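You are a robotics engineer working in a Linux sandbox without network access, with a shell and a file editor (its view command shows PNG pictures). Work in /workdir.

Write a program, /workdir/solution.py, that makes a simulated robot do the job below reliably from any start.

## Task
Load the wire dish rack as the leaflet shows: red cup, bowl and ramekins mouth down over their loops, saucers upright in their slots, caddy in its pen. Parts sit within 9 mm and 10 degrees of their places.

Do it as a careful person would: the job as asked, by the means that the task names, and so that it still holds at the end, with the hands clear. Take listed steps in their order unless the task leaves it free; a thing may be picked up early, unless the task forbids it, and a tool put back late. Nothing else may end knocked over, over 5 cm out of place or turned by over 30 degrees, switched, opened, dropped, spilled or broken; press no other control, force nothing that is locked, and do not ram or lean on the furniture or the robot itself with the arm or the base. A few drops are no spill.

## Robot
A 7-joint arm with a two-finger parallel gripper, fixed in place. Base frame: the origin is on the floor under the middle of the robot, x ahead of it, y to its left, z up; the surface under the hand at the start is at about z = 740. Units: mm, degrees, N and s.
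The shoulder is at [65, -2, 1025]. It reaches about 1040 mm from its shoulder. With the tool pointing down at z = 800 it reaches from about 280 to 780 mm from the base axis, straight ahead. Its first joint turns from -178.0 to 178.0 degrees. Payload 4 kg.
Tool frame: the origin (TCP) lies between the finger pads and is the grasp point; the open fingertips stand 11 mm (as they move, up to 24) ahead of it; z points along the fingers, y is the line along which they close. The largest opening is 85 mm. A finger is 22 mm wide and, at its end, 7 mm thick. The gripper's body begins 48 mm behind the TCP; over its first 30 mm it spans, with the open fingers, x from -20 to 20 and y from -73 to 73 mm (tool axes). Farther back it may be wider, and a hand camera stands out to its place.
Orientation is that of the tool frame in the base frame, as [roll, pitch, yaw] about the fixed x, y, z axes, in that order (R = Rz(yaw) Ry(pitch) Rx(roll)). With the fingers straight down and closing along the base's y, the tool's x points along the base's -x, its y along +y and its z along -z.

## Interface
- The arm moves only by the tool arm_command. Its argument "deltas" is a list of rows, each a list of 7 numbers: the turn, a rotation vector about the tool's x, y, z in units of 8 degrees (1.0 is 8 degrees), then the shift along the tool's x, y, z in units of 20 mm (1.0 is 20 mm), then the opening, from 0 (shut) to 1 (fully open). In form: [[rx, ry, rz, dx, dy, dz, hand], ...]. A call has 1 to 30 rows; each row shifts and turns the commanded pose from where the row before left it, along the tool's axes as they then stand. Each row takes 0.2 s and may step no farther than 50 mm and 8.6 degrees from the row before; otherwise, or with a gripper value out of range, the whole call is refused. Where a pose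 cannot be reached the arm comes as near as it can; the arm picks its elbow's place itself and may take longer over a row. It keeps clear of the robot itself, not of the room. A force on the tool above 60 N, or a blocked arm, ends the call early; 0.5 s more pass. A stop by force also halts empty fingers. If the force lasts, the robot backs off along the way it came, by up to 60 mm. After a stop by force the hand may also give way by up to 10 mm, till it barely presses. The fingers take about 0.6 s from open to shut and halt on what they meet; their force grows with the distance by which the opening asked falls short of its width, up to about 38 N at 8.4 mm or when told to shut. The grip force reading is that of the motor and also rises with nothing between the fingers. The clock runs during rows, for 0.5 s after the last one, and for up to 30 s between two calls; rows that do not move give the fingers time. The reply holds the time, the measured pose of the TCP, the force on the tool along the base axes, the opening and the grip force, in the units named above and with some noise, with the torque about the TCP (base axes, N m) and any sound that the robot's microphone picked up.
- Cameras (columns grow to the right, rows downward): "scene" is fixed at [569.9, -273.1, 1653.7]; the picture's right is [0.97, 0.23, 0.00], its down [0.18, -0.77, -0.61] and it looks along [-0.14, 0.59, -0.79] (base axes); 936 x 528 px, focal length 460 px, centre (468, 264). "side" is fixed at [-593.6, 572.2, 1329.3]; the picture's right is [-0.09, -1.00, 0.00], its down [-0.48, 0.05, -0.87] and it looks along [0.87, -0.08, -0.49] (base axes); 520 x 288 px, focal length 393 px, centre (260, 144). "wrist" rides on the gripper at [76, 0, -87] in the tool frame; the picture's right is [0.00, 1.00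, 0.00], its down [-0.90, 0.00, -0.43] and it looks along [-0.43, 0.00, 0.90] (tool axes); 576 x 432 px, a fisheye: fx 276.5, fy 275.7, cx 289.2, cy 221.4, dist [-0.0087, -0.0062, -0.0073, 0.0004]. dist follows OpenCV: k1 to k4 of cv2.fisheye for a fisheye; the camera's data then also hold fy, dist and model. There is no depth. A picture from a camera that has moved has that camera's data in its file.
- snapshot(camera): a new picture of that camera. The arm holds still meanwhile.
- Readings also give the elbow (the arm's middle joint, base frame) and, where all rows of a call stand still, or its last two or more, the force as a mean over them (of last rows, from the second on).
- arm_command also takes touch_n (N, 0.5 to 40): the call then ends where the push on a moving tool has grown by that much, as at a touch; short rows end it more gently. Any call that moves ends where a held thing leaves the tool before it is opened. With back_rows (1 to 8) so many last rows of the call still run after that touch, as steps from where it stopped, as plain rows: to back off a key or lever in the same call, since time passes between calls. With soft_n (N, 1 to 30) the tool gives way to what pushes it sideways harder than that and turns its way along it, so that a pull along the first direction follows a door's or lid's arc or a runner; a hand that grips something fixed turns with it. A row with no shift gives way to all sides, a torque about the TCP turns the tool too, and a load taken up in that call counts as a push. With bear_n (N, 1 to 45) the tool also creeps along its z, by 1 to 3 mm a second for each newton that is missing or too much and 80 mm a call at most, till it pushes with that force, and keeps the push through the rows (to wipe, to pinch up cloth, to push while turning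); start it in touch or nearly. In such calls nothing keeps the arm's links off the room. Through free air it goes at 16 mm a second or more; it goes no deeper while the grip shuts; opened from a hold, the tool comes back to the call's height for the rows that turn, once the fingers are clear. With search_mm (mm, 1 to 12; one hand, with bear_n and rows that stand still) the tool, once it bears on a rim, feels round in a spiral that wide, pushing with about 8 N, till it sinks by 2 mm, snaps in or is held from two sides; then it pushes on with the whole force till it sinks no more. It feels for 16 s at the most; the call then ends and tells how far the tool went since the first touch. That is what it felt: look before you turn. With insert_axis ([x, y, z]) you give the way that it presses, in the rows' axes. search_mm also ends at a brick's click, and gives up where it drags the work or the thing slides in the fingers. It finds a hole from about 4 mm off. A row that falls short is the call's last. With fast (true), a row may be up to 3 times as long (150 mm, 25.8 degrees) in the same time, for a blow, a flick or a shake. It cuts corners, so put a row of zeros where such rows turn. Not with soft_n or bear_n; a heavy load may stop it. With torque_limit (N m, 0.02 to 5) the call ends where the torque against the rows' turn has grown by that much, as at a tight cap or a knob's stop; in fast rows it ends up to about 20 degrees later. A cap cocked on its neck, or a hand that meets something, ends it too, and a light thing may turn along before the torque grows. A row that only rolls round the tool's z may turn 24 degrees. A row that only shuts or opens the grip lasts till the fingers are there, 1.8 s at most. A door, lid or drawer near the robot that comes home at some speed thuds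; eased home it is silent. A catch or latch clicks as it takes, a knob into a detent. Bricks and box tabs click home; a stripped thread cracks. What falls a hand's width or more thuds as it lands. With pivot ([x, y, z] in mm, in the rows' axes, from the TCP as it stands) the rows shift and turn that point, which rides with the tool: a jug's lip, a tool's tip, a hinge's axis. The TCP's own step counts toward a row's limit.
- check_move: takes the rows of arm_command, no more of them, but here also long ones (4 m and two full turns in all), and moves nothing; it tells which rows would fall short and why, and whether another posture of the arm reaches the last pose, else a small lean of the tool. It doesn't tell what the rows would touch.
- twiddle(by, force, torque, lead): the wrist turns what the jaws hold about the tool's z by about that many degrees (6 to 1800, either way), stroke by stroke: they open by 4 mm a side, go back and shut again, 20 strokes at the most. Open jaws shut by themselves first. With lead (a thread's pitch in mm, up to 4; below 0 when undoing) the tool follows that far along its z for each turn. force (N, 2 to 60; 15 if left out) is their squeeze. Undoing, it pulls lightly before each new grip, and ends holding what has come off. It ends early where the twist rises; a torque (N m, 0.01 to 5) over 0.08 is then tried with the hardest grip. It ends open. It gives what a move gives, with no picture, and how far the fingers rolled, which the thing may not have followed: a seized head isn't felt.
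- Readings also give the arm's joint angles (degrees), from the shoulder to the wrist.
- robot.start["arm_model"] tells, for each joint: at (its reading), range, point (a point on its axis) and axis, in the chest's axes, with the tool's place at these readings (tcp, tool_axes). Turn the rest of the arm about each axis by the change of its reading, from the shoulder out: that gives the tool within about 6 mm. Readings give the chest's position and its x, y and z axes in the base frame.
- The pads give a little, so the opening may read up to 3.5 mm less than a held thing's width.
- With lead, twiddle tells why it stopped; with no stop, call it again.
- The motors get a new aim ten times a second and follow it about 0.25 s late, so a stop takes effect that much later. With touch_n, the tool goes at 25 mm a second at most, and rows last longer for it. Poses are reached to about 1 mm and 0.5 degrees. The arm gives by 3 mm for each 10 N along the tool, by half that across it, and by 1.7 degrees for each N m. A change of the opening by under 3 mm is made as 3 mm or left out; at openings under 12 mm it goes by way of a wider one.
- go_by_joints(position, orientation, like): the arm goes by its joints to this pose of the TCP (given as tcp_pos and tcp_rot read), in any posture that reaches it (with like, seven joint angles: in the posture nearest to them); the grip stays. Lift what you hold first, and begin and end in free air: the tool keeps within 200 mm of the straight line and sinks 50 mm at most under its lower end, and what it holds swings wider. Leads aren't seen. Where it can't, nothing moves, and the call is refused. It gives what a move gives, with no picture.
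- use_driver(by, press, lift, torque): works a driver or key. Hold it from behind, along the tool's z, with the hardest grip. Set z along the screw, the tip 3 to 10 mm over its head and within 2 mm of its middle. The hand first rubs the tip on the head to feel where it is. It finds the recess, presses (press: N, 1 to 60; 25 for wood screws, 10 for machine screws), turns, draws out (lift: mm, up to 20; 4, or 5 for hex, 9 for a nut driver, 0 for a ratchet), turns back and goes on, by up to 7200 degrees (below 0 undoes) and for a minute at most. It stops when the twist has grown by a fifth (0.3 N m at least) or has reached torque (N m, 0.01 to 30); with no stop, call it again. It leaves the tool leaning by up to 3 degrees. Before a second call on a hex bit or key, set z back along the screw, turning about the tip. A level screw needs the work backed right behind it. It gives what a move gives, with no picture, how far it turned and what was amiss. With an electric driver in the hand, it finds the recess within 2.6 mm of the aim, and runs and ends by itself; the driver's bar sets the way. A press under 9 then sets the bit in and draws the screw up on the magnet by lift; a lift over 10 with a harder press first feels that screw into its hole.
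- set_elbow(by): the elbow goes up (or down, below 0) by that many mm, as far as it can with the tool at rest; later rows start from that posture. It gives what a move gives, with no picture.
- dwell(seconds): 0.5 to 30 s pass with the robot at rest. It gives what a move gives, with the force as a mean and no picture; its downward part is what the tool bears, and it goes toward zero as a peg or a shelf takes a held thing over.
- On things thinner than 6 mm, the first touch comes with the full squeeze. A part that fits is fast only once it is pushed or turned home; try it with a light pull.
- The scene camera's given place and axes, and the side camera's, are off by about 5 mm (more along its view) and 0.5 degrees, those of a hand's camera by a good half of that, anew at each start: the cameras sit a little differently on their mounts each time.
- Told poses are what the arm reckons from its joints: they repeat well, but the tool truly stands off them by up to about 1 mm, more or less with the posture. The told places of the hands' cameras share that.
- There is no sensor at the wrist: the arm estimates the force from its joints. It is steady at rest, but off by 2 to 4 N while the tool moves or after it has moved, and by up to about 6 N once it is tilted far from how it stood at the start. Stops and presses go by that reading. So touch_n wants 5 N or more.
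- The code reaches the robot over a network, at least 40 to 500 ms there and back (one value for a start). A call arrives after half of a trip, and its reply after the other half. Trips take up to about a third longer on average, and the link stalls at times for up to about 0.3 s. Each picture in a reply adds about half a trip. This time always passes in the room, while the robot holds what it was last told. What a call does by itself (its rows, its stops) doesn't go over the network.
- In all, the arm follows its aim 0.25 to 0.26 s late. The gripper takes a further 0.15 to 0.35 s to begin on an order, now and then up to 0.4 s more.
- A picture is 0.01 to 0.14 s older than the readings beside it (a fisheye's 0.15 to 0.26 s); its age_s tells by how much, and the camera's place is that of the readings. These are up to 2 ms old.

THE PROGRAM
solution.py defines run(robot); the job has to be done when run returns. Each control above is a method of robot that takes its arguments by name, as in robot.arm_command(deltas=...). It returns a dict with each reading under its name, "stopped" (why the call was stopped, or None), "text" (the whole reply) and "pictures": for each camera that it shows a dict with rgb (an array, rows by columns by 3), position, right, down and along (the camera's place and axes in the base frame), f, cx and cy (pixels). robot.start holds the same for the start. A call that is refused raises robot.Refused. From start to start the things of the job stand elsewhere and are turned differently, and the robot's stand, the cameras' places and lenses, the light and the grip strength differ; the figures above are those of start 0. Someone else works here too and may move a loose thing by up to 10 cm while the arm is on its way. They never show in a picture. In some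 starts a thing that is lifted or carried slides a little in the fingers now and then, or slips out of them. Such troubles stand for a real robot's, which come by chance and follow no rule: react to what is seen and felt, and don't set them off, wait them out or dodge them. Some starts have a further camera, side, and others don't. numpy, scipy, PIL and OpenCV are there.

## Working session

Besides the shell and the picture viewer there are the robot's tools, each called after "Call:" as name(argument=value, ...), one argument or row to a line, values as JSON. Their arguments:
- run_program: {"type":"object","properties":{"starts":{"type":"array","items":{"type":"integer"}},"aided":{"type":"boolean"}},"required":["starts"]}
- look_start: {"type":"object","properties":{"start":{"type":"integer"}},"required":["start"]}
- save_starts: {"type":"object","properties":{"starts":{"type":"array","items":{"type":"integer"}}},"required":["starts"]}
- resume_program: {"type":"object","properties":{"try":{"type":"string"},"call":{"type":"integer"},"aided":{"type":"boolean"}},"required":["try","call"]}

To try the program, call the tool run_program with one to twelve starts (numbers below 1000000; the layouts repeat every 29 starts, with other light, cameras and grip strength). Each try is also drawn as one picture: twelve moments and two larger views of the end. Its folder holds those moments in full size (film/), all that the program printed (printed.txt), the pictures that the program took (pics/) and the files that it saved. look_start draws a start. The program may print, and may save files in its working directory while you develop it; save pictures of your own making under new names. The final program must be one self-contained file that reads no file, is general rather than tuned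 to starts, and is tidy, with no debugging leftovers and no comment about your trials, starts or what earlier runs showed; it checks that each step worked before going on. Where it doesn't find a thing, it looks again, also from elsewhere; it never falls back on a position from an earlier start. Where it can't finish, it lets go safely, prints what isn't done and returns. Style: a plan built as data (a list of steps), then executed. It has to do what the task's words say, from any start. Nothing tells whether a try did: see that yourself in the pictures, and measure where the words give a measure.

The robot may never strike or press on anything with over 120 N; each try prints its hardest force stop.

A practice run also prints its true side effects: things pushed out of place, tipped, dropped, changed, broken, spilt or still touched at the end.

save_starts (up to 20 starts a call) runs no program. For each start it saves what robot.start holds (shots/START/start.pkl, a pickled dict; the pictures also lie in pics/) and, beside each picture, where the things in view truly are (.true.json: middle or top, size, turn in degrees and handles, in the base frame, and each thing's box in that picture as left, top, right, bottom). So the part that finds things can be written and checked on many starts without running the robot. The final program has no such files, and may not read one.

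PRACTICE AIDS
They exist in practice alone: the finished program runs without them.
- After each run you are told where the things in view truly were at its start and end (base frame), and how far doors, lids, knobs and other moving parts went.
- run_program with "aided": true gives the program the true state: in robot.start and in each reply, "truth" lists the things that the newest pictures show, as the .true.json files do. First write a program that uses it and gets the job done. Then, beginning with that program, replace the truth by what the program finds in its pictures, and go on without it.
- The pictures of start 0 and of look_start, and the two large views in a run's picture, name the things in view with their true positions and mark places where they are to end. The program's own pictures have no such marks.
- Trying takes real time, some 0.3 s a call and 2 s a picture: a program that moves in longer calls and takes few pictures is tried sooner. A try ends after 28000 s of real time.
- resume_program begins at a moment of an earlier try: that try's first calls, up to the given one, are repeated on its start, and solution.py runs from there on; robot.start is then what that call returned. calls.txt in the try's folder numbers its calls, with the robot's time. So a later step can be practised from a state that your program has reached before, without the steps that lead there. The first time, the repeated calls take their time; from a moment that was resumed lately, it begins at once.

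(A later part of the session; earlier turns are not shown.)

View /workdir/v/a0.png

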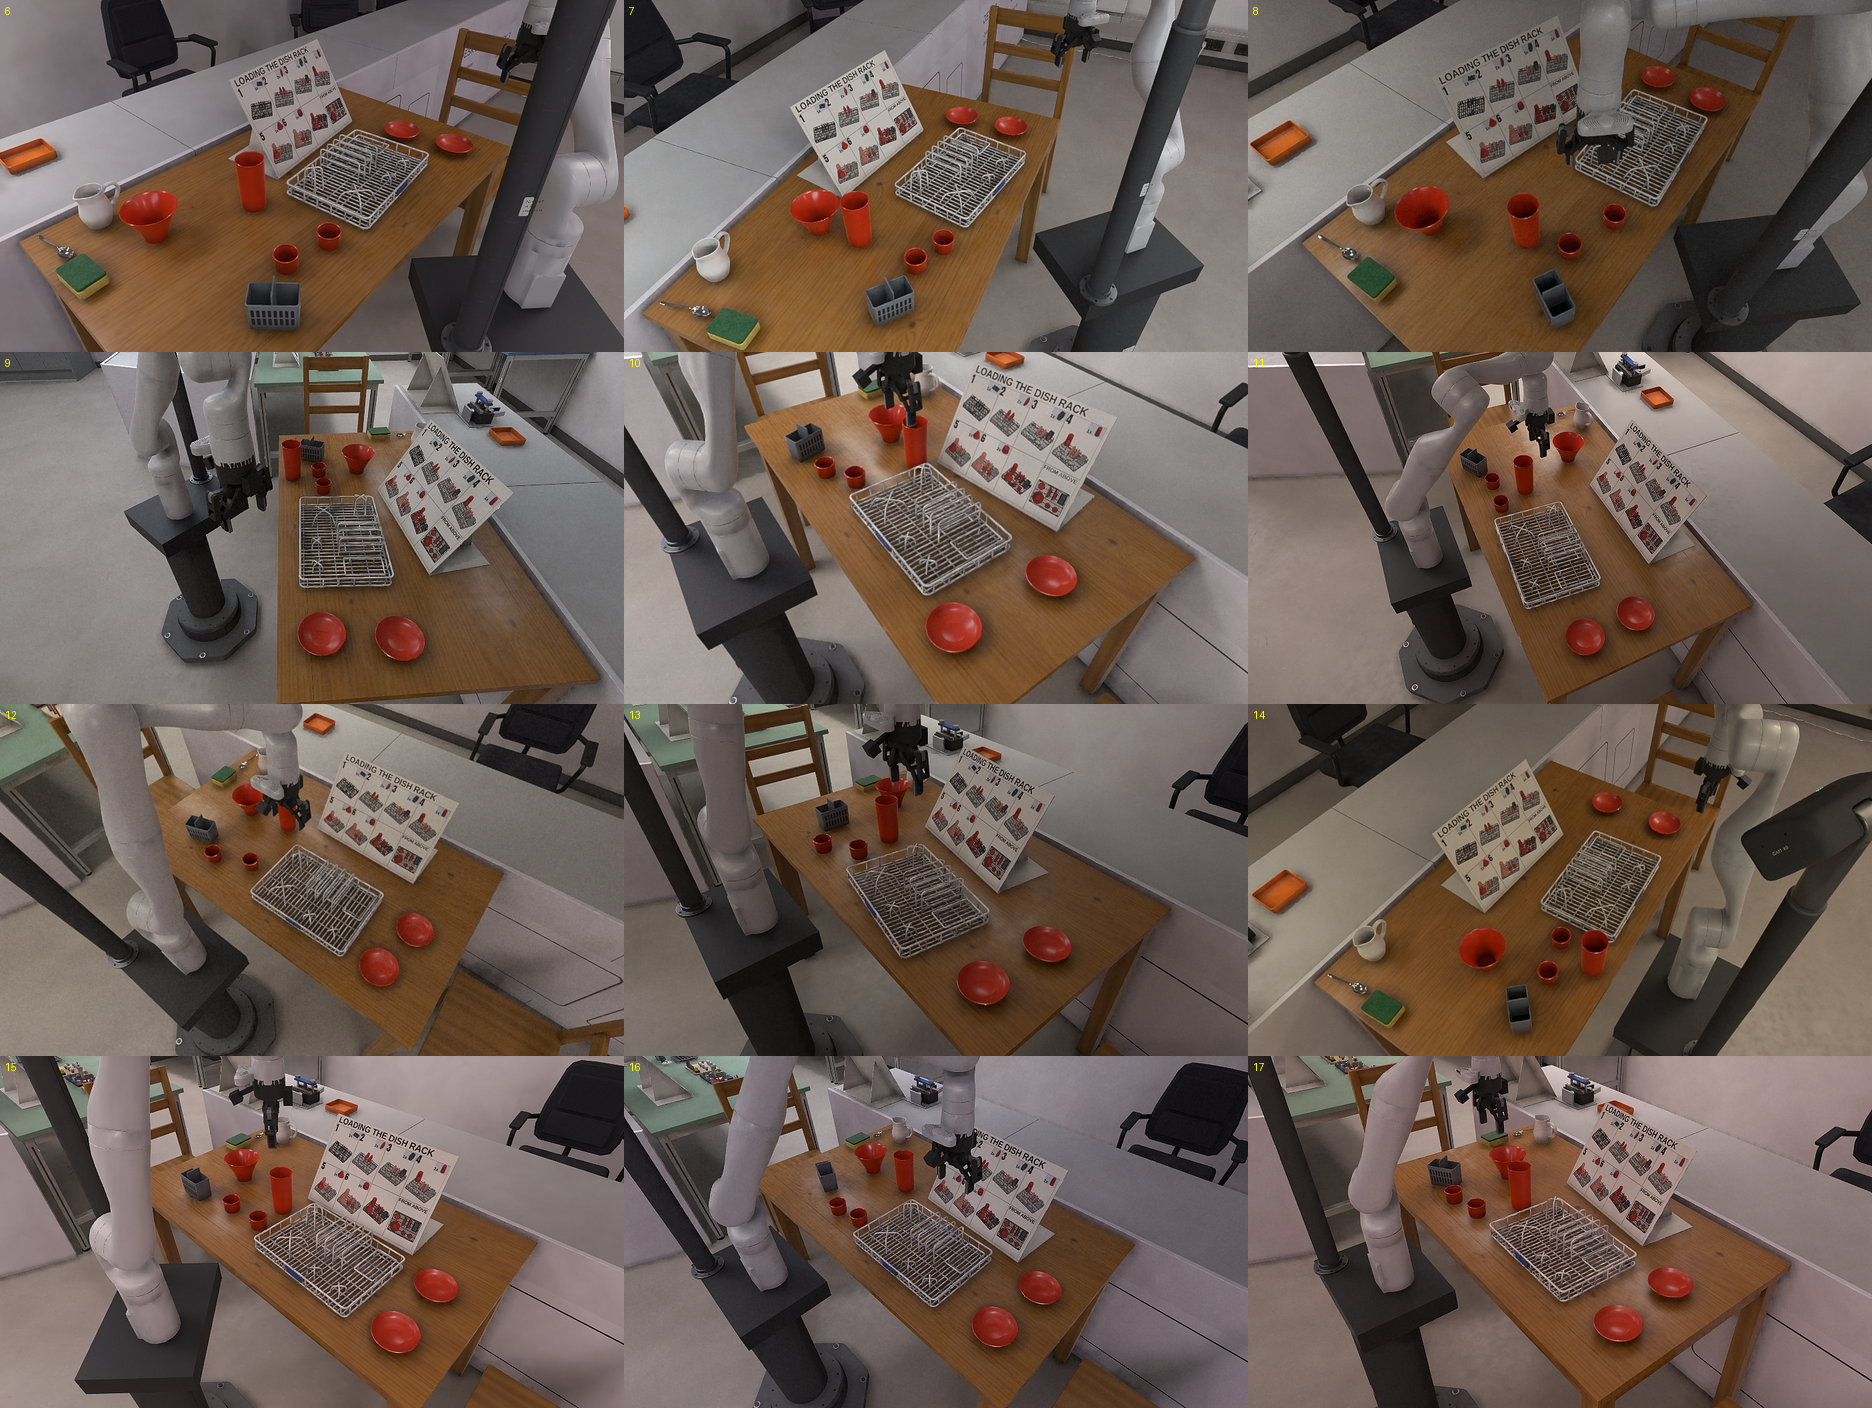

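View /workdir/v/a1.png

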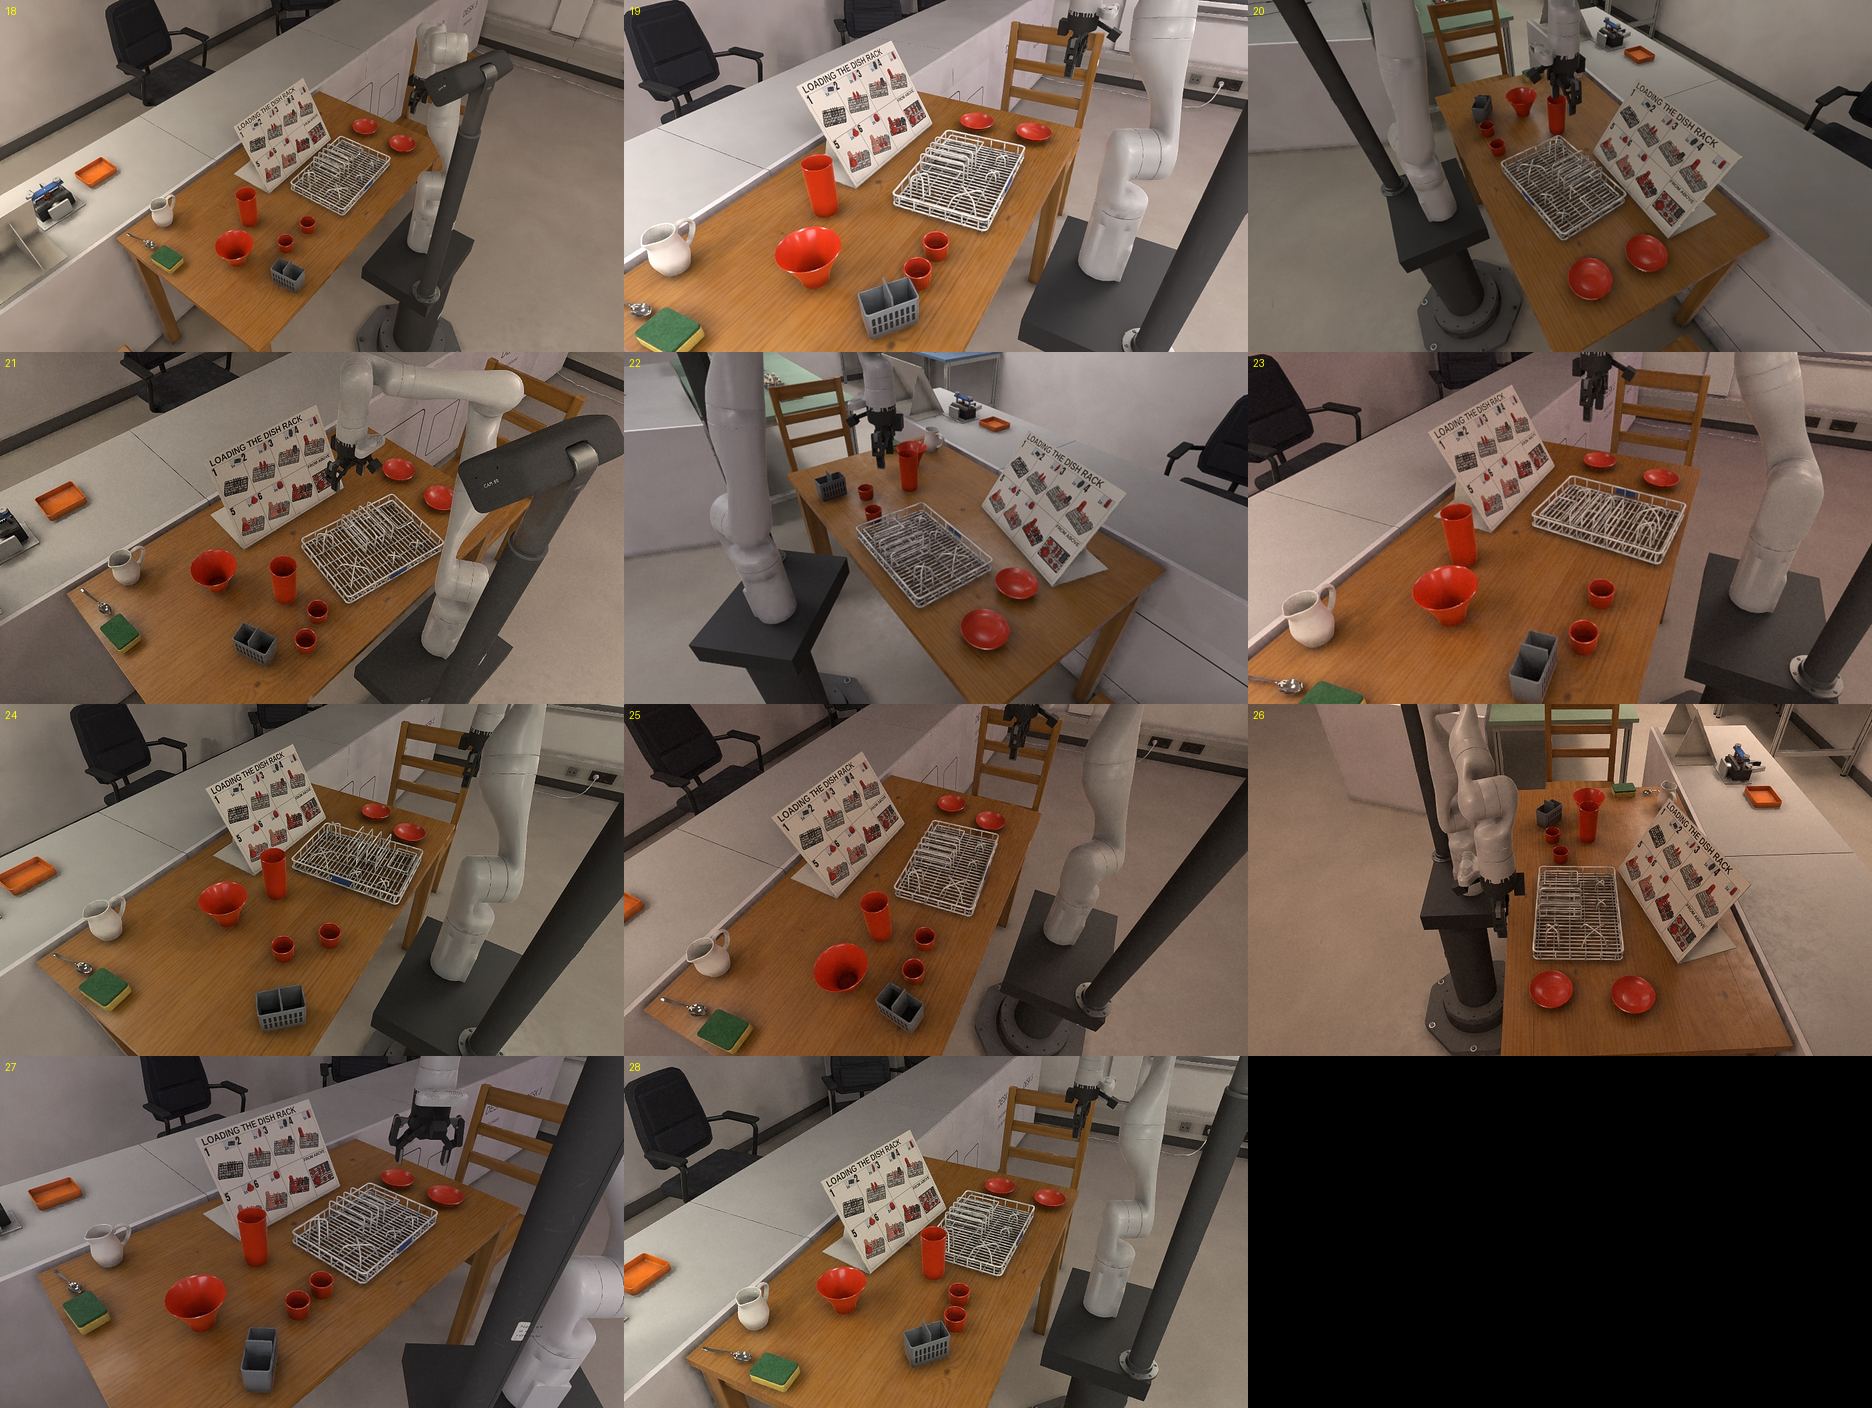

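```bash
cd /workdir; mkdir -p dev; cat > dev/base.py <<'E'
import math
import numpy as np
import cv2
from scipy.spatial.transform import Rotation as Rot

def unit(v):
    v = np.asarray(v, float)
    return v / np.linalg.norm(v)

def pose(R, p):
    T = np.eye(4); T[:3, :3] = R; T[:3, 3] = p
    return T

def inv(T):
    return pose(T[:3, :3].T, -T[:3, :3].T @ T[:3, 3])

def read_pose(r):
    return pose(Rot.from_euler('xyz', r['tcp_rot'], degrees=True).as_matrix(), r['tcp_pos'])

def rpy(T):
    return Rot.from_matrix(T[:3, :3]).as_euler('xyz', degrees=True).tolist()

def rows_between(A, B, hand, mm=40, deg=7.5):
    rv = Rot.from_matrix(A[:3, :3].T @ B[:3, :3]).as_rotvec()
    d = B[:3, 3] - A[:3, 3]
    n = max(1, math.ceil(np.linalg.norm(d) / mm), math.ceil(np.degrees(np.linalg.norm(rv)) / deg))
    rows = []
    for i in range(n):
        R = A[:3, :3] @ Rot.from_rotvec(rv * i / n).as_matrix()
        rows.append([*(np.degrees(rv) / n / 8), *(R.T @ d / n / 20), hand])
    return [[float(x) for x in r] for r in rows]

CAM = pose(np.array([[0, 1, 0], [-0.9026, 0, -0.4304], [-0.4304, 0, 0.9026]]).T, [76, 0, -87])

def look_pose(eye, target, down_hint):
    z = unit(np.subtract(target, eye))
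    x = unit(np.cross(down_hint, z))
    y = np.cross(z, x)
    T = pose(np.array([x, y, z]).T, eye) @ inv(CAM)
    T[:3, :3] = Rot.from_matrix(T[:3, :3]).as_matrix()
    return T
E
cat > dev/ex1.py <<'E'
def run(robot):
    s = robot.start
    print([k for k in s], s.get('truth'))
    print([m for m in dir(robot) if not m.startswith('_')])
    def go(T, pics=('wrist',)):
        try:
            r = robot.go_by_joints(position=T[:3, 3].tolist(), orientation=rpy(T))
        except robot.Refused as e:
            print('refused', T[:3, 3], e); return
        print(r['text'])
        for c in pics:
            robot.snapshot(camera=c)
    # start 5: rack 466,-267 ; leaflet 792,-190
    dn = np.array([1, 0, 0.])
    go(look_pose([400, -267, 1150], [466, -267, 760], dn), ('wrist', 'scene'))
    for dy in (-130, -45, 45, 130):
        go(look_pose([620, -190 + dy, 1010], [790, -190 + dy, 900], [0, 0, 1.]))
    for dy in (-150, -50):
        go(look_pose([610, -190 + dy, 960], [740, -190 + dy, 810], [0, 0, 1.]))
    for x in (380, 466, 550):
        for y in (-390, -267, -140):
            go(look_pose([x - 40, y, 1000], [x, y, 760], dn))
    for y in (-390, -267, -140):
        go(look_pose([270, y, 900], [450, y, 790], [0, 0, 1.]))
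    go(look_pose([466, -560, 930], [466, -330, 790], [0, 0, 1.]), ('wrist', 'scene'))
    go(look_pose([466, -267, 1150], [540, -267, 760], dn))
    r = robot.arm_command(deltas=[[0, 0, 0, 0, 0, 0, 0.0]] * 4)
    print(r['text'], list(r['pictures']))
    robot.snapshot(camera='wrist')
E
cat dev/base.py dev/ex1.py > solution.py
```

```text
(no output)
```

Call:
run_program(
  starts=[5],
  aided=true,
)

```text
start 5: the program ran to its end; ended at 73 s after 44 calls; force stops 0; side effects: none; picture: runs/003_start5/film.png
truly, at the start (base frame, mm): wire dish rack middle [466.0, -267.0, 782.0], turned -95.0 degrees; red cup middle [622.0, 87.0, 813.0], turned 51.0 degrees; red bowl middle [719.0, 255.0, 785.0], turned -95.0 degrees; red ramekin middle [393.0, -16.0, 761.0], turned 176.0 degrees; red saucer middle [378.0, -574.0, 753.0], turned -174.0 degrees; red ramekin middle [420.0, 110.0, 761.0], turned 156.0 degrees; red saucer middle [557.0, -591.0, 753.0], turned -59.0 degrees; spoon caddy middle [420.0, 231.0, 789.0], turned -7.0 degrees; rack leaflet middle [792.0, -190.0, 873.0], turned -91.0 degrees
truly, at the end (base frame, mm): wire dish rack middle [466.0, -267.0, 782.0], turned -95.0 degrees; red cup middle [622.0, 87.0, 813.0], turned 51.0 degrees; red bowl middle [719.0, 255.0, 785.0], turned -95.0 degrees; red ramekin middle [393.0, -16.0, 761.0], turned 176.0 degrees; red saucer middle [378.0, -574.0, 753.0], turned -174.0 degrees; red ramekin middle [420.0, 110.0, 761.0], turned 156.0 degrees; red saucer middle [557.0, -591.0, 753.0], turned -59.0 degrees; spoon caddy middle [420.0, 231.0, 789.0], turned -7.0 degrees; rack leaflet middle [792.0, -190.0, 873.0], turned -91.0 degrees
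.1, -20.1, 91.6, -141.1]
elbow: [403.9, -75.1, 1255.1]
chest position: [0.1, 0.0, 1024.9]
chest axes: [[1.0, 0.0, 0.0], [0.0, 1.0, 0.0], [0.0, 0.0, 1.0]]
time: 52.1
tcp_pos: [558.8, -140.1, 895.3]
tcp_rot: [-179.9, -15.9, 179.9]
ft_force: [-0.7, 1.5, -3.9]
torque: [-0.29, 0.07, 0.22]
gripper_width: 85.3
gripper_force: 0.0
joint angles: [10.2, 55.4, 55.4, 66.2, -33.5, 90.9, -141.0]
elbow: [404.9, 54.1, 1260.0]
chest position: [0.1, 0.0, 1024.9]
chest axes: [[1.0, 0.0001, 0.0], [-0.0001, 1.0, 0.0], [0.0, 0.0, 1.0]]
time: 56.8
tcp_pos: [380.8, -390.2, 868.4]
tcp_rot: [179.8, 33.1, 179.7]
ft_force: [0.3, 0.0, -2.8]
torque: [-0.09, -0.13, 0.12]
gripper_width: 85.3
gripper_force: 0.1
joint angles: [-65.5, 32.9, 4.8, 110.0, -58.3, 40.3, -63.9]
elbow: [150.1, -211.1, 1378.2]
chest position: [0.1, 0.0, 1024.9]
chest axes: [[1.0, 0.0, 0.0], [0.0, 1.0, 0.0], [0.0, 0.0, 1.0]]
time: 58.6
tcp_pos: [380.9, -266.8, 869.2]
tcp_rot: [-179.8, 33.1, 179.8]
ft_force: [-0.1, 0.0, -0.9]
torque: [0.03, -0.07, 0.23]
gripper_width: 85.3
gripper_force: 0.2
joint angles: [-69.8, 24.2, -12.1, 130.1, -71.8, 24.3, -54.2]
elbow: [113.9, -163.1, 1408.9]
chest position: [0.1, 0.0, 1024.9]
chest axes: [[1.0, 0.0, 0.0], [0.0, 1.0, 0.0], [0.0, 0.0, 1.0]]
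time: 62.7
tcp_pos: [382.4, -141.7, 869.5]
tcp_rot: [179.8, 32.7, -179.9]
ft_force: [1.3, -1.2, -3.2]
torque: [0.11, -0.1, 0.28]
gripper_width: 85.3
gripper_force: 0.0
joint angles: [-96.2, 49.8, -85.7, 144.9, -76.4, -35.1, -66.3]
elbow: [14.9, -314.1, 1301.0]
chest position: [0.1, 0.0, 1024.9]
chest axes: [[1.0, 0.0, 0.0], [0.0, 1.0, 0.0], [0.0, 0.0, 1.0]]
refused [ 466.         -448.7840537   898.77354621] it found no way there; nothing moved
time: 70.7
tcp_pos: [517.3, -267.4, 1046.6]
tcp_rot: [179.8, -14.9, 179.9]
ft_force: [0.4, 0.2, -3.3]
torque: [-0.23, 0.12, 0.06]
gripper_width: 85.3
gripper_force: 0.1
joint angles: [-15.6, 44.0, 30.5, 45.7, -11.7, 106.1, -141.5]
elbow: [342.1, -85.0, 1325.1]
chest position: [0.1, 0.0, 1024.9]
chest axes: [[1.0, 0.0, 0.0], [0.0, 1.0, 0.0], [0.0, 0.0, 1.0]]
time: 73.2
tcp_pos: [517.1, -267.6, 1046.6]
tcp_rot: [180.0, -14.7, 179.8]
ft_force: [0.0, 0.2, -2.9]
mean force: [0.01, 0.31, -2.99]
torque: [-0.16, 0.05, 0.08]
gripper_width: 0.0
gripper_force: 17.1
joint angles: [-15.4, 43.8, 30.6, 46.2, -11.6, 105.6, -141.6]
elbow: [341.0, -84.0, 1326.0]
joints allow a turn about the tool's z of: [40.0, -340.0]
chest position: [0.1, 0.0, 1024.9]
chest axes: [[1.0, 0.0, 0.0], [0.0, 1.0, 0.0], [0.0, 0.0, 1.0]] []
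```

```bash
cd /workdir; ls runs/003_start5 runs/003_start5/pics | head -100; head -c 3500 runs/003_start5/printed.txt; cat runs/003_start5/calls.txt | head -8; grep -n refused runs/003_start5/printed.txt
```

```text
runs/003_start5:
calls.txt
film
film.png
pics
printed.txt
solution.py

runs/003_start5/pics:
000_scene.json
000_scene.png
000_side.json
000_side.png
000_wrist.json
000_wrist.png
003_wrist.json
003_wrist.png
004_scene.json
004_scene.png
006_wrist.json
006_wrist.png
009_wrist.json
009_wrist.png
011_wrist.json
011_wrist.png
013_wrist.json
013_wrist.png
016_wrist.json
016_wrist.png
018_wrist.json
018_wrist.png
020_wrist.json
020_wrist.png
023_wrist.json
023_wrist.png
025_wrist.json
025_wrist.png
028_wrist.json
028_wrist.png
030_wrist.json
030_wrist.png
032_wrist.json
032_wrist.png
035_wrist.json
035_wrist.png
037_wrist.json
037_wrist.png
039_wrist.json
039_wrist.png
042_wrist.json
042_wrist.png
044_wrist.json
044_wrist.png
047_wrist.json
047_wrist.png
051_wrist.json
051_wrist.png
053_wrist.json
053_wrist.png
['stopped', 'text', 'time', 'tcp_pos', 'tcp_rot', 'ft_force', 'torque', 'gripper_width', 'gripper_force', 'joint angles', 'elbow', 'chest position', 'chest axes', 'truth', 'pictures', 'arm_model'] [{'name': 'wire dish rack', 'centre': [466.0, -267.0, 782.0], 'size': [368.0, 258.0, 84.0], 'yaw': -95.0, 'tilt': 0, 'foot_top_z': [740.0, 824.0]}, {'name': 'red cup', 'centre': [622.0, 87.0, 813.0], 'size': [72.0, 71.0, 146.0], 'yaw': 51.0, 'tilt': 0, 'foot_top_z': [740.0, 886.0]}, {'name': 'red bowl', 'centre': [719.0, 255.0, 785.0], 'size': [128.0, 125.0, 89.0], 'yaw': -95.0, 'tilt': 0, 'foot_top_z': [740.0, 829.0]}, {'name': 'red ramekin', 'centre': [393.0, -16.0, 761.0], 'size': [58.0, 57.0, 42.0], 'yaw': 176.0, 'tilt': 0, 'foot_top_z': [740.0, 782.0]}, {'name':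 'red saucer', 'centre': [378.0, -574.0, 753.0], 'size': [114.0, 114.0, 26.0], 'yaw': -174.0, 'tilt': 0, 'foot_top_z': [740.0, 766.0]}, {'name': 'red ramekin', 'centre': [420.0, 110.0, 761.0], 'size': [58.0, 57.0, 42.0], 'yaw': 156.0, 'tilt': 0, 'foot_top_z': [740.0, 782.0]}, {'name': 'red saucer', 'centre': [557.0, -591.0, 753.0], 'size': [114.0, 114.0, 26.0], 'yaw': -59.0, 'tilt': 0, 'foot_top_z': [740.0, 766.0]}, {'name': 'spoon caddy', 'centre': [420.0, 231.0, 789.0], 'size': [56.0, 100.0, 98.0], 'yaw': -7.0, 'tilt': 0, 'foot_top_z': [740.0, 838.0]}, {'name': 'rack leaflet', 'centre': [792.0, -190.0, 873.0], 'size': [420.0, 193.0, 265.0], 'yaw': -91.0, 'tilt': 0, 'foot_top_z': [740.0, 1005.0]}]
['Refused', 'start']
time: 15.4
tcp_pos: [449.7, -267.3, 1045.6]
tcp_rot: [179.9, -15.8, 179.9]
ft_force: [1.3, 2.6, -2.5]
torque: [-0.61, 0.26, 0.14]
gripper_width: 85.3
gripper_force: 0.0
joint angles: [-13.6, 35.0, 31.9, 63.5, -7.2, 97.8, -138.0]
elbow: [295.9, -63.1, 1368.0]
chest position: [0.1, 0.0, 1024.9]
chest axes: [[1.0, 0.0, 0.0], [0.0, 1.0, 0.0], [0.0, 0.0, 1.0]]
time: 18.6
tcp_pos: [730.6, -320.3, 975.7]
tcp_rot: [179.9, 31.4, 179.8]
ft_force: [1.1, 0.1, -1.7]
torque: [-0.16, 0.01, 0.14]
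gripper_width: 85.3
gripper_force: 0.1
joint angles: [-23.7, 45.6, 19.1, 60.6, -38.9, 53.7, -128.5]
elbow: [333.9, -125.9, 1317.9]
chest position: [0.1, 0.0, 1024.9]
chest axes: [[1.0, 0.0, 0.0], [0.0, 1.0, 0.0], [0.0, 0.0, 1.0]]
time: 20.7
tcp_pos: [729.7, -236.3, 974.8]
tcp_rot: [179.9, 31.4, 179.8]
ft_force: [-1.0, -0.2, -1.9]
torque: [0.06, -0.28, 0.27]
gripper_width: 85.3
gripper_force: 0.1
joint angles: [-16.3, 39.6, 16.5, 71.9, -34.5, 45.3, -134.3]
elbow: [317.0, -81.1, 1348.1]
chest position: [0.1, 0.0, 1024.9]
chest axes: [[1.0, 0.0, 0.0], [0.0, 1.0, 0.0], [0.0, 0.0, 1.0]]
time: 22.2
tcp_pos: [730.6, -146.0, 975.4]
tcp_rot: [-180.0, 31.5, 179.8]
ft_force: [-0.4, -0.2, -0.9]
torque: [-0.02, -0.06, 0.24]
gripper_width: 85.3
gripper_force: 0.0
joint angles: [-3.8, 35.9, 21.2, 79.7, -34.5, 40.1, -140.6]
elbow: [308.2, -22.0, 1363.9]
chest position: [0.1, 0.0, 1024.9]
chest axes: [[1.0, 0.0001, 0.0], [-0.0001, 1.0, 0.0], [0.0, 0.0, 1.0]]
time: 24.1
tcp_pos: [729.9, -60.9, 975.4]
tcp_rot: [180.0, 31.3, 179.9]
ft_force: [-0.8, -0.5, -1.7]
torque: [0.05, -0.24, 0.19]
gripper_width: 85.3
gripper_force: 0.0
joint angles: [16.1, 36.7, 39.3, 83.9, -44.8, 41.4, -141.1]
elbow: [306.9, 64.0, 1359.8]
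chest position: [0.1, 0.0, 1024.9]
chest axes: [[1.0, 0.0, 0.0], [0.0, 1.0, 0.0], [0.0, 0.0, 1.0]]
time: 27.4
tcp_pos: [706.0, -340.0, 897.0]
tcp_rot: [179.9, 15.6, -179.9]
ft_force: [1.6, -0.6, -1.4]
torque: [0.07, 0.26, 0.14]
gripper_width: 85.3
gripper_force: 0.0
joint angles: [-22.9, 57.0, 24.6, 41 15.4 s go_by_joints
2 15.5 s snapshot
3 15.6 s snapshot
4 18.6 s go_by_joints
5 18.7 s snapshot
6 20.7 s go_by_joints
7 20.8 s snapshot
8 22.2 s go_by_joints
212:refused [ 466.         -448.7840537   898.77354621] it found no way there; nothing moved
```

```bash
cd /workdir; cat > mont.py <<'E'
import sys
from PIL import Image, ImageDraw
def mont(files, out, cols=3, scale=1.0, crop=None):
    ims=[Image.open(f).convert('RGB') for f in files]
    if crop: ims=[i.crop(crop) for i in ims]
    w=int(max(i.width for i in ims)*scale); h=int(max(i.height for i in ims)*scale)
    W=Image.new('RGB',(w*cols,h*((len(ims)+cols-1)//cols)))
    for k,(i,f) in enumerate(zip(ims,files)):
        i=i.resize((int(i.width*scale),int(i.height*scale)),Image.LANCZOS)
        ImageDraw.Draw(i).text((4,4),f.split('/')[-1],fill='yellow')
        W.paste(i,((k%cols)*w,(k//cols)*h))
    W.save(out)
if __name__=='__main__':
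    mont(sys.argv[4:],sys.argv[1],int(sys.argv[2]),float(sys.argv[3]))
E
P=runs/003_start5/pics; python3 mont.py v/a.png 3 1.1 $P/0{06,09,11,13,16,18}_wrist.png;  python3 mont.py v/b.png 3 1.1 $P/0{20,23,25,28,30,32,35,37,39,42,44,47}_wrist.png
```

```text
(no output)
```

View /workdir/v/a.png

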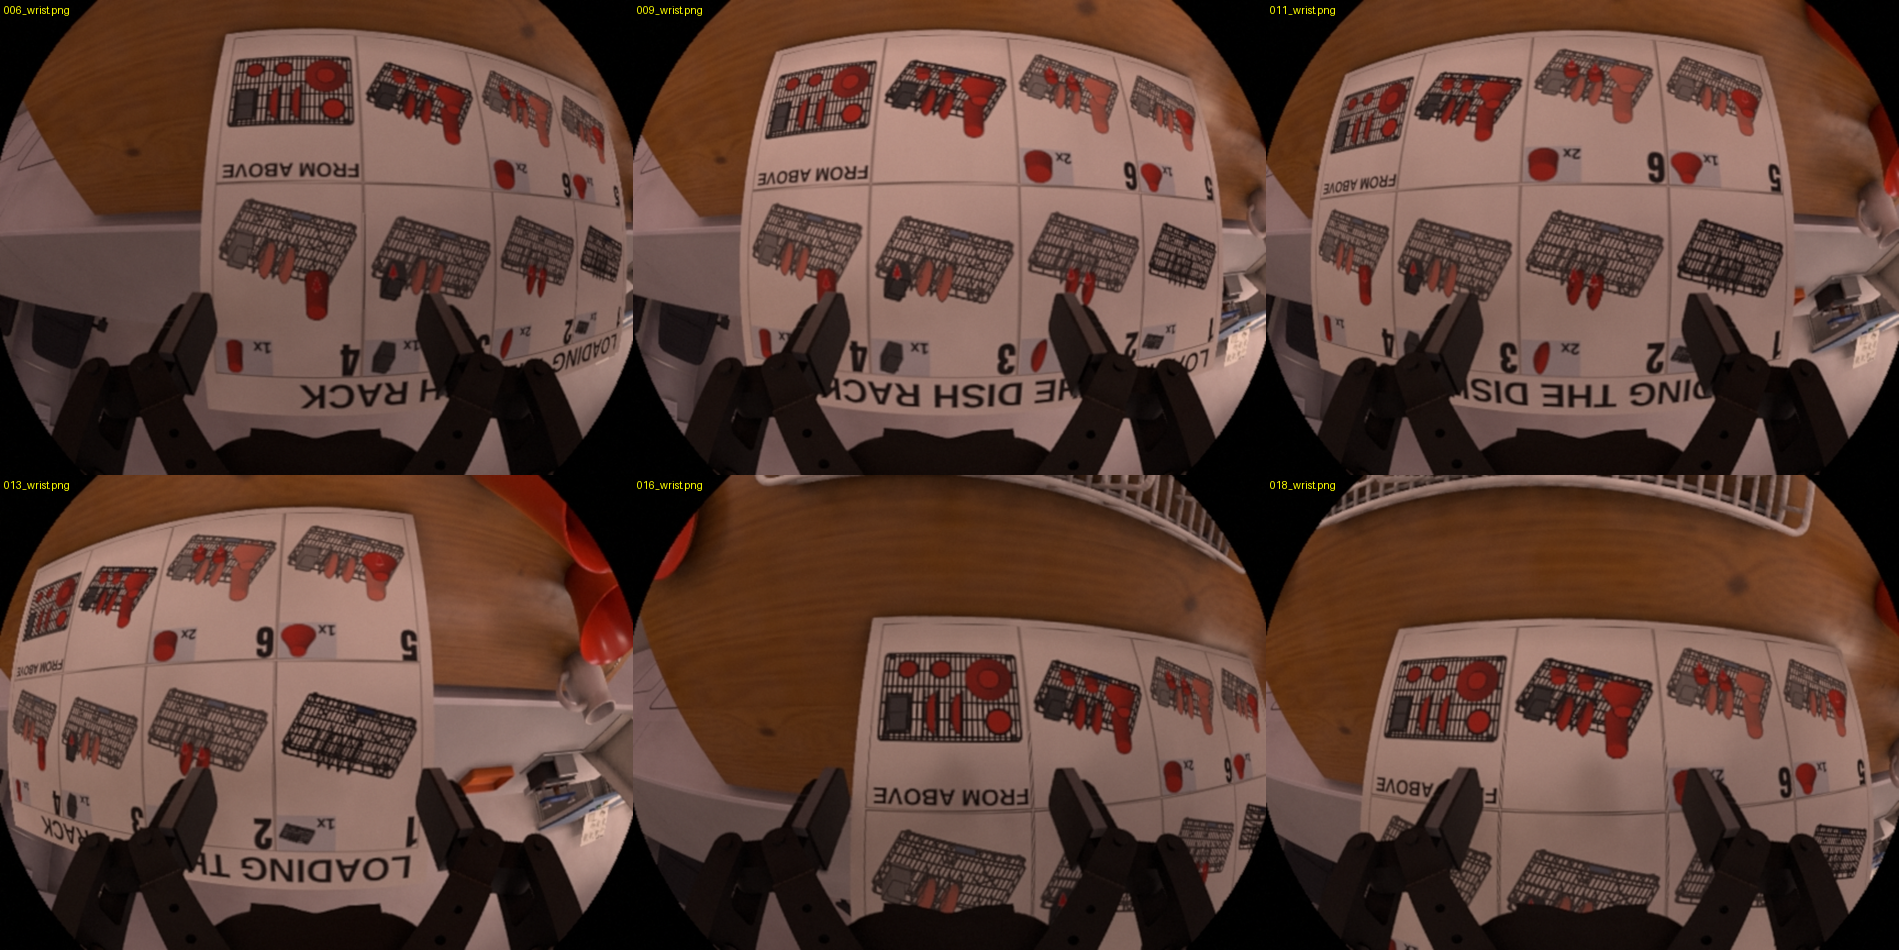

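View /workdir/v/b.png

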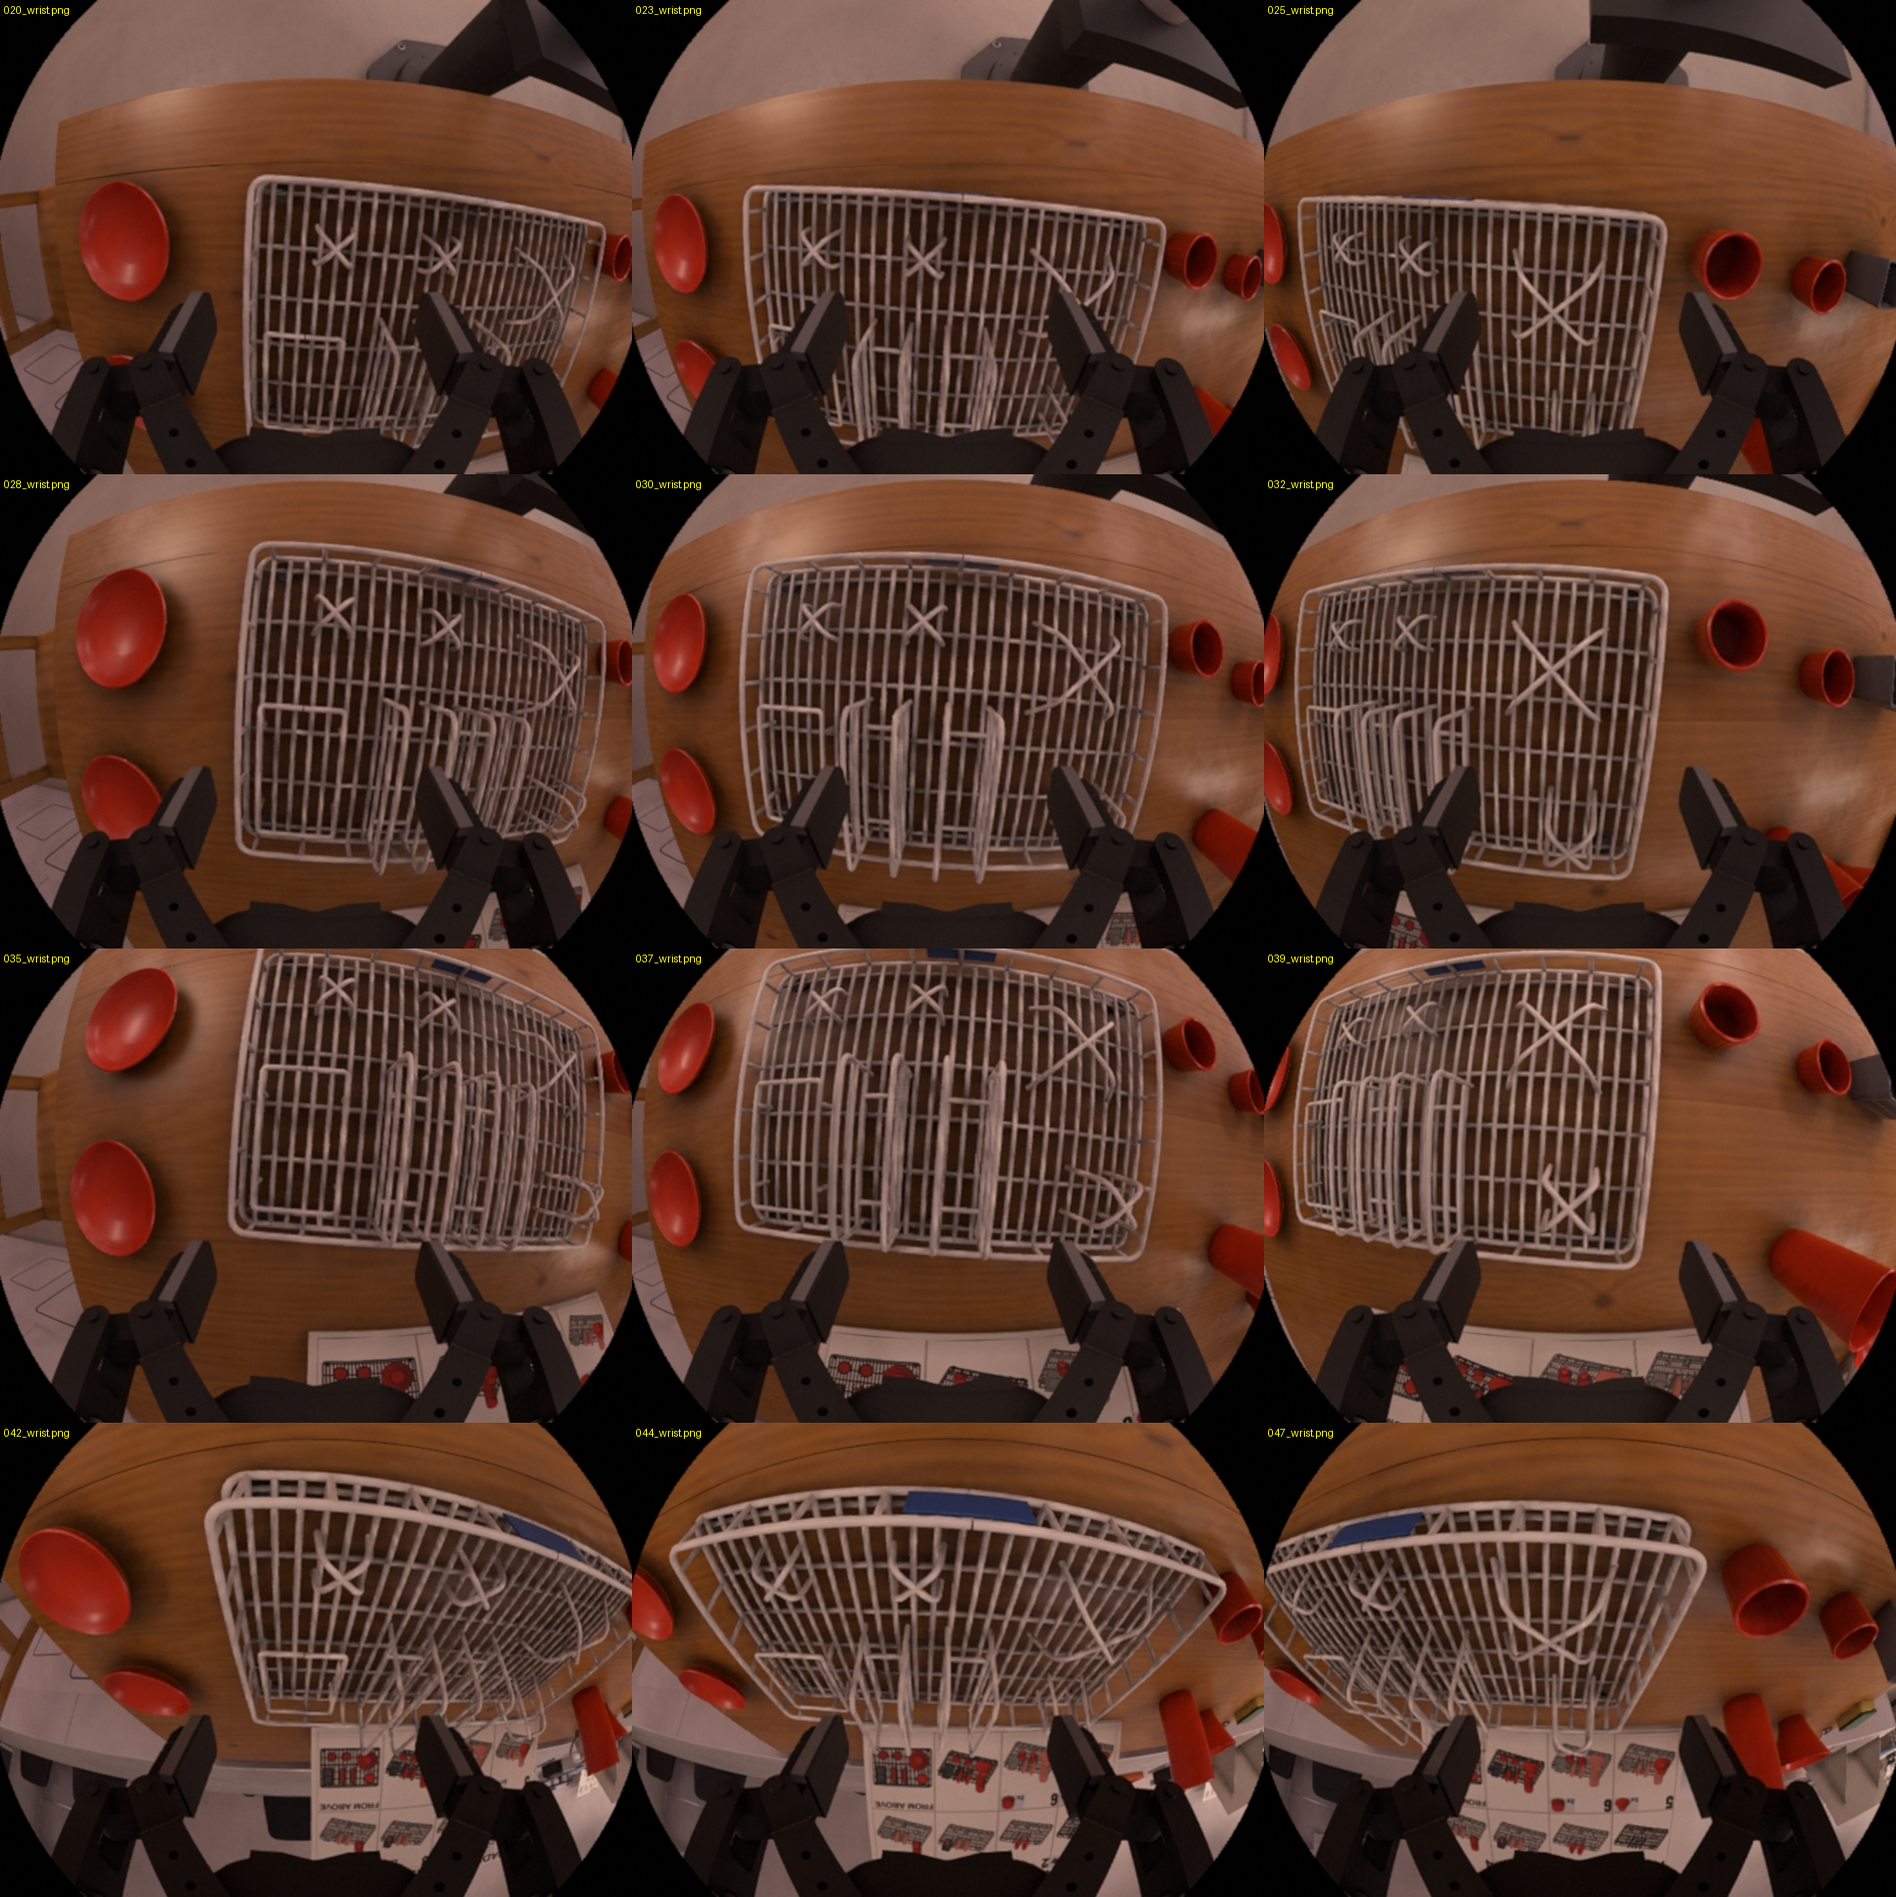

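```bash
cd /workdir; cat > camlib.py <<'E'
import json, numpy as np, cv2
from PIL import Image
def load(path):
    c=json.load(open(path.replace('.png','.json')))
    for k in ('position','right','down','along'): c[k]=np.array(c[k],float)
    c['rgb']=np.array(Image.open(path).convert('RGB'))
    return c
def project(c,P):
    P=np.asarray(P,float)
    d=P-c['position']
    x,y,z=d@c['right'],d@c['down'],d@c['along']
    if c.get('model')=='fisheye':
        r=np.hypot(x,y)+1e-9; t=np.arctan2(r,z); k=c['dist']; t2=t*t
        td=t*(1+t2*(k[0]+t2*(k[1]+t2*(k[2]+t2*k[3]))))
        return np.stack([c['cx']+c['f']*td*x/r,c['cy']+c['fy']*td*y/r],-1)
    return np.stack([c['cx']+c['f']*x/z,c['cy']+c['f']*y/z],-1)
def rays(c,uv):
    uv=np.asarray(uv,float)
    a=(uv[...,0]-c['cx'])/c['f']; b=(uv[...,1]-c['cy'])/c.get('fy',c['f'])
    if c.get('model')=='fisheye':
        td=np.hypot(a,b)+1e-9; t=td.copy(); k=c['dist']
        for _ in range(8):
            t2=t*t; t=td/(1+t2*(k[0]+t2*(k[1]+t2*(k[2]+t2*k[3]))))
        s=np.sin(t)/td; v=np.stack([a*s,b*s,np.cos(t)],-1)
    else:
        v=np.stack([a,b,np.ones_like(a)],-1); v/=np.linalg.norm(v,axis=-1,keepdims=True)
    return v@np.array([c['right'],c['down'],c['along']])
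def warp(c,P):
    uv=project(c,P).astype(np.float32)
    return cv2.remap(c['rgb'],uv[...,0]-0.5,uv[...,1]-0.5,cv2.INTER_CUBIC)
def pinview(c,uv,f,w,h,up):
    z=rays(c,np.array([uv]))[0]; x=np.cross(z,up); x/=np.linalg.norm(x); y=np.cross(z,x)
    X,Y=np.meshgrid((np.arange(w)-w/2)/f,(np.arange(h)-h/2)/f)
    return warp(c,c['position']+100*(z+X[...,None]*x+Y[...,None]*y))
E
python3 -c "
from camlib import *
P='runs/003_start5/pics/'
a=pinview(load(P+'016_wrist.png'),(290,200),1500,900,700,[0,0,1])
b=pinview(load(P+'018_wrist.png'),(290,205),1500,900,700,[0,0,1])
c=pinview(load(P+'011_wrist.png'),(298,235),1500,900,700,[0,0,1])
d=pinview(load(P+'009_wrist.png'),(285,235),1500,900,700,[0,0,1])
im=np.vstack([np.hstack([a,b]),np.hstack([c,d])]).astype(float)
Image.fromarray(np.clip(im*1.5,0,255).astype(np.uint8)).save('v/a.png')
"
```

```text
(no output)
```

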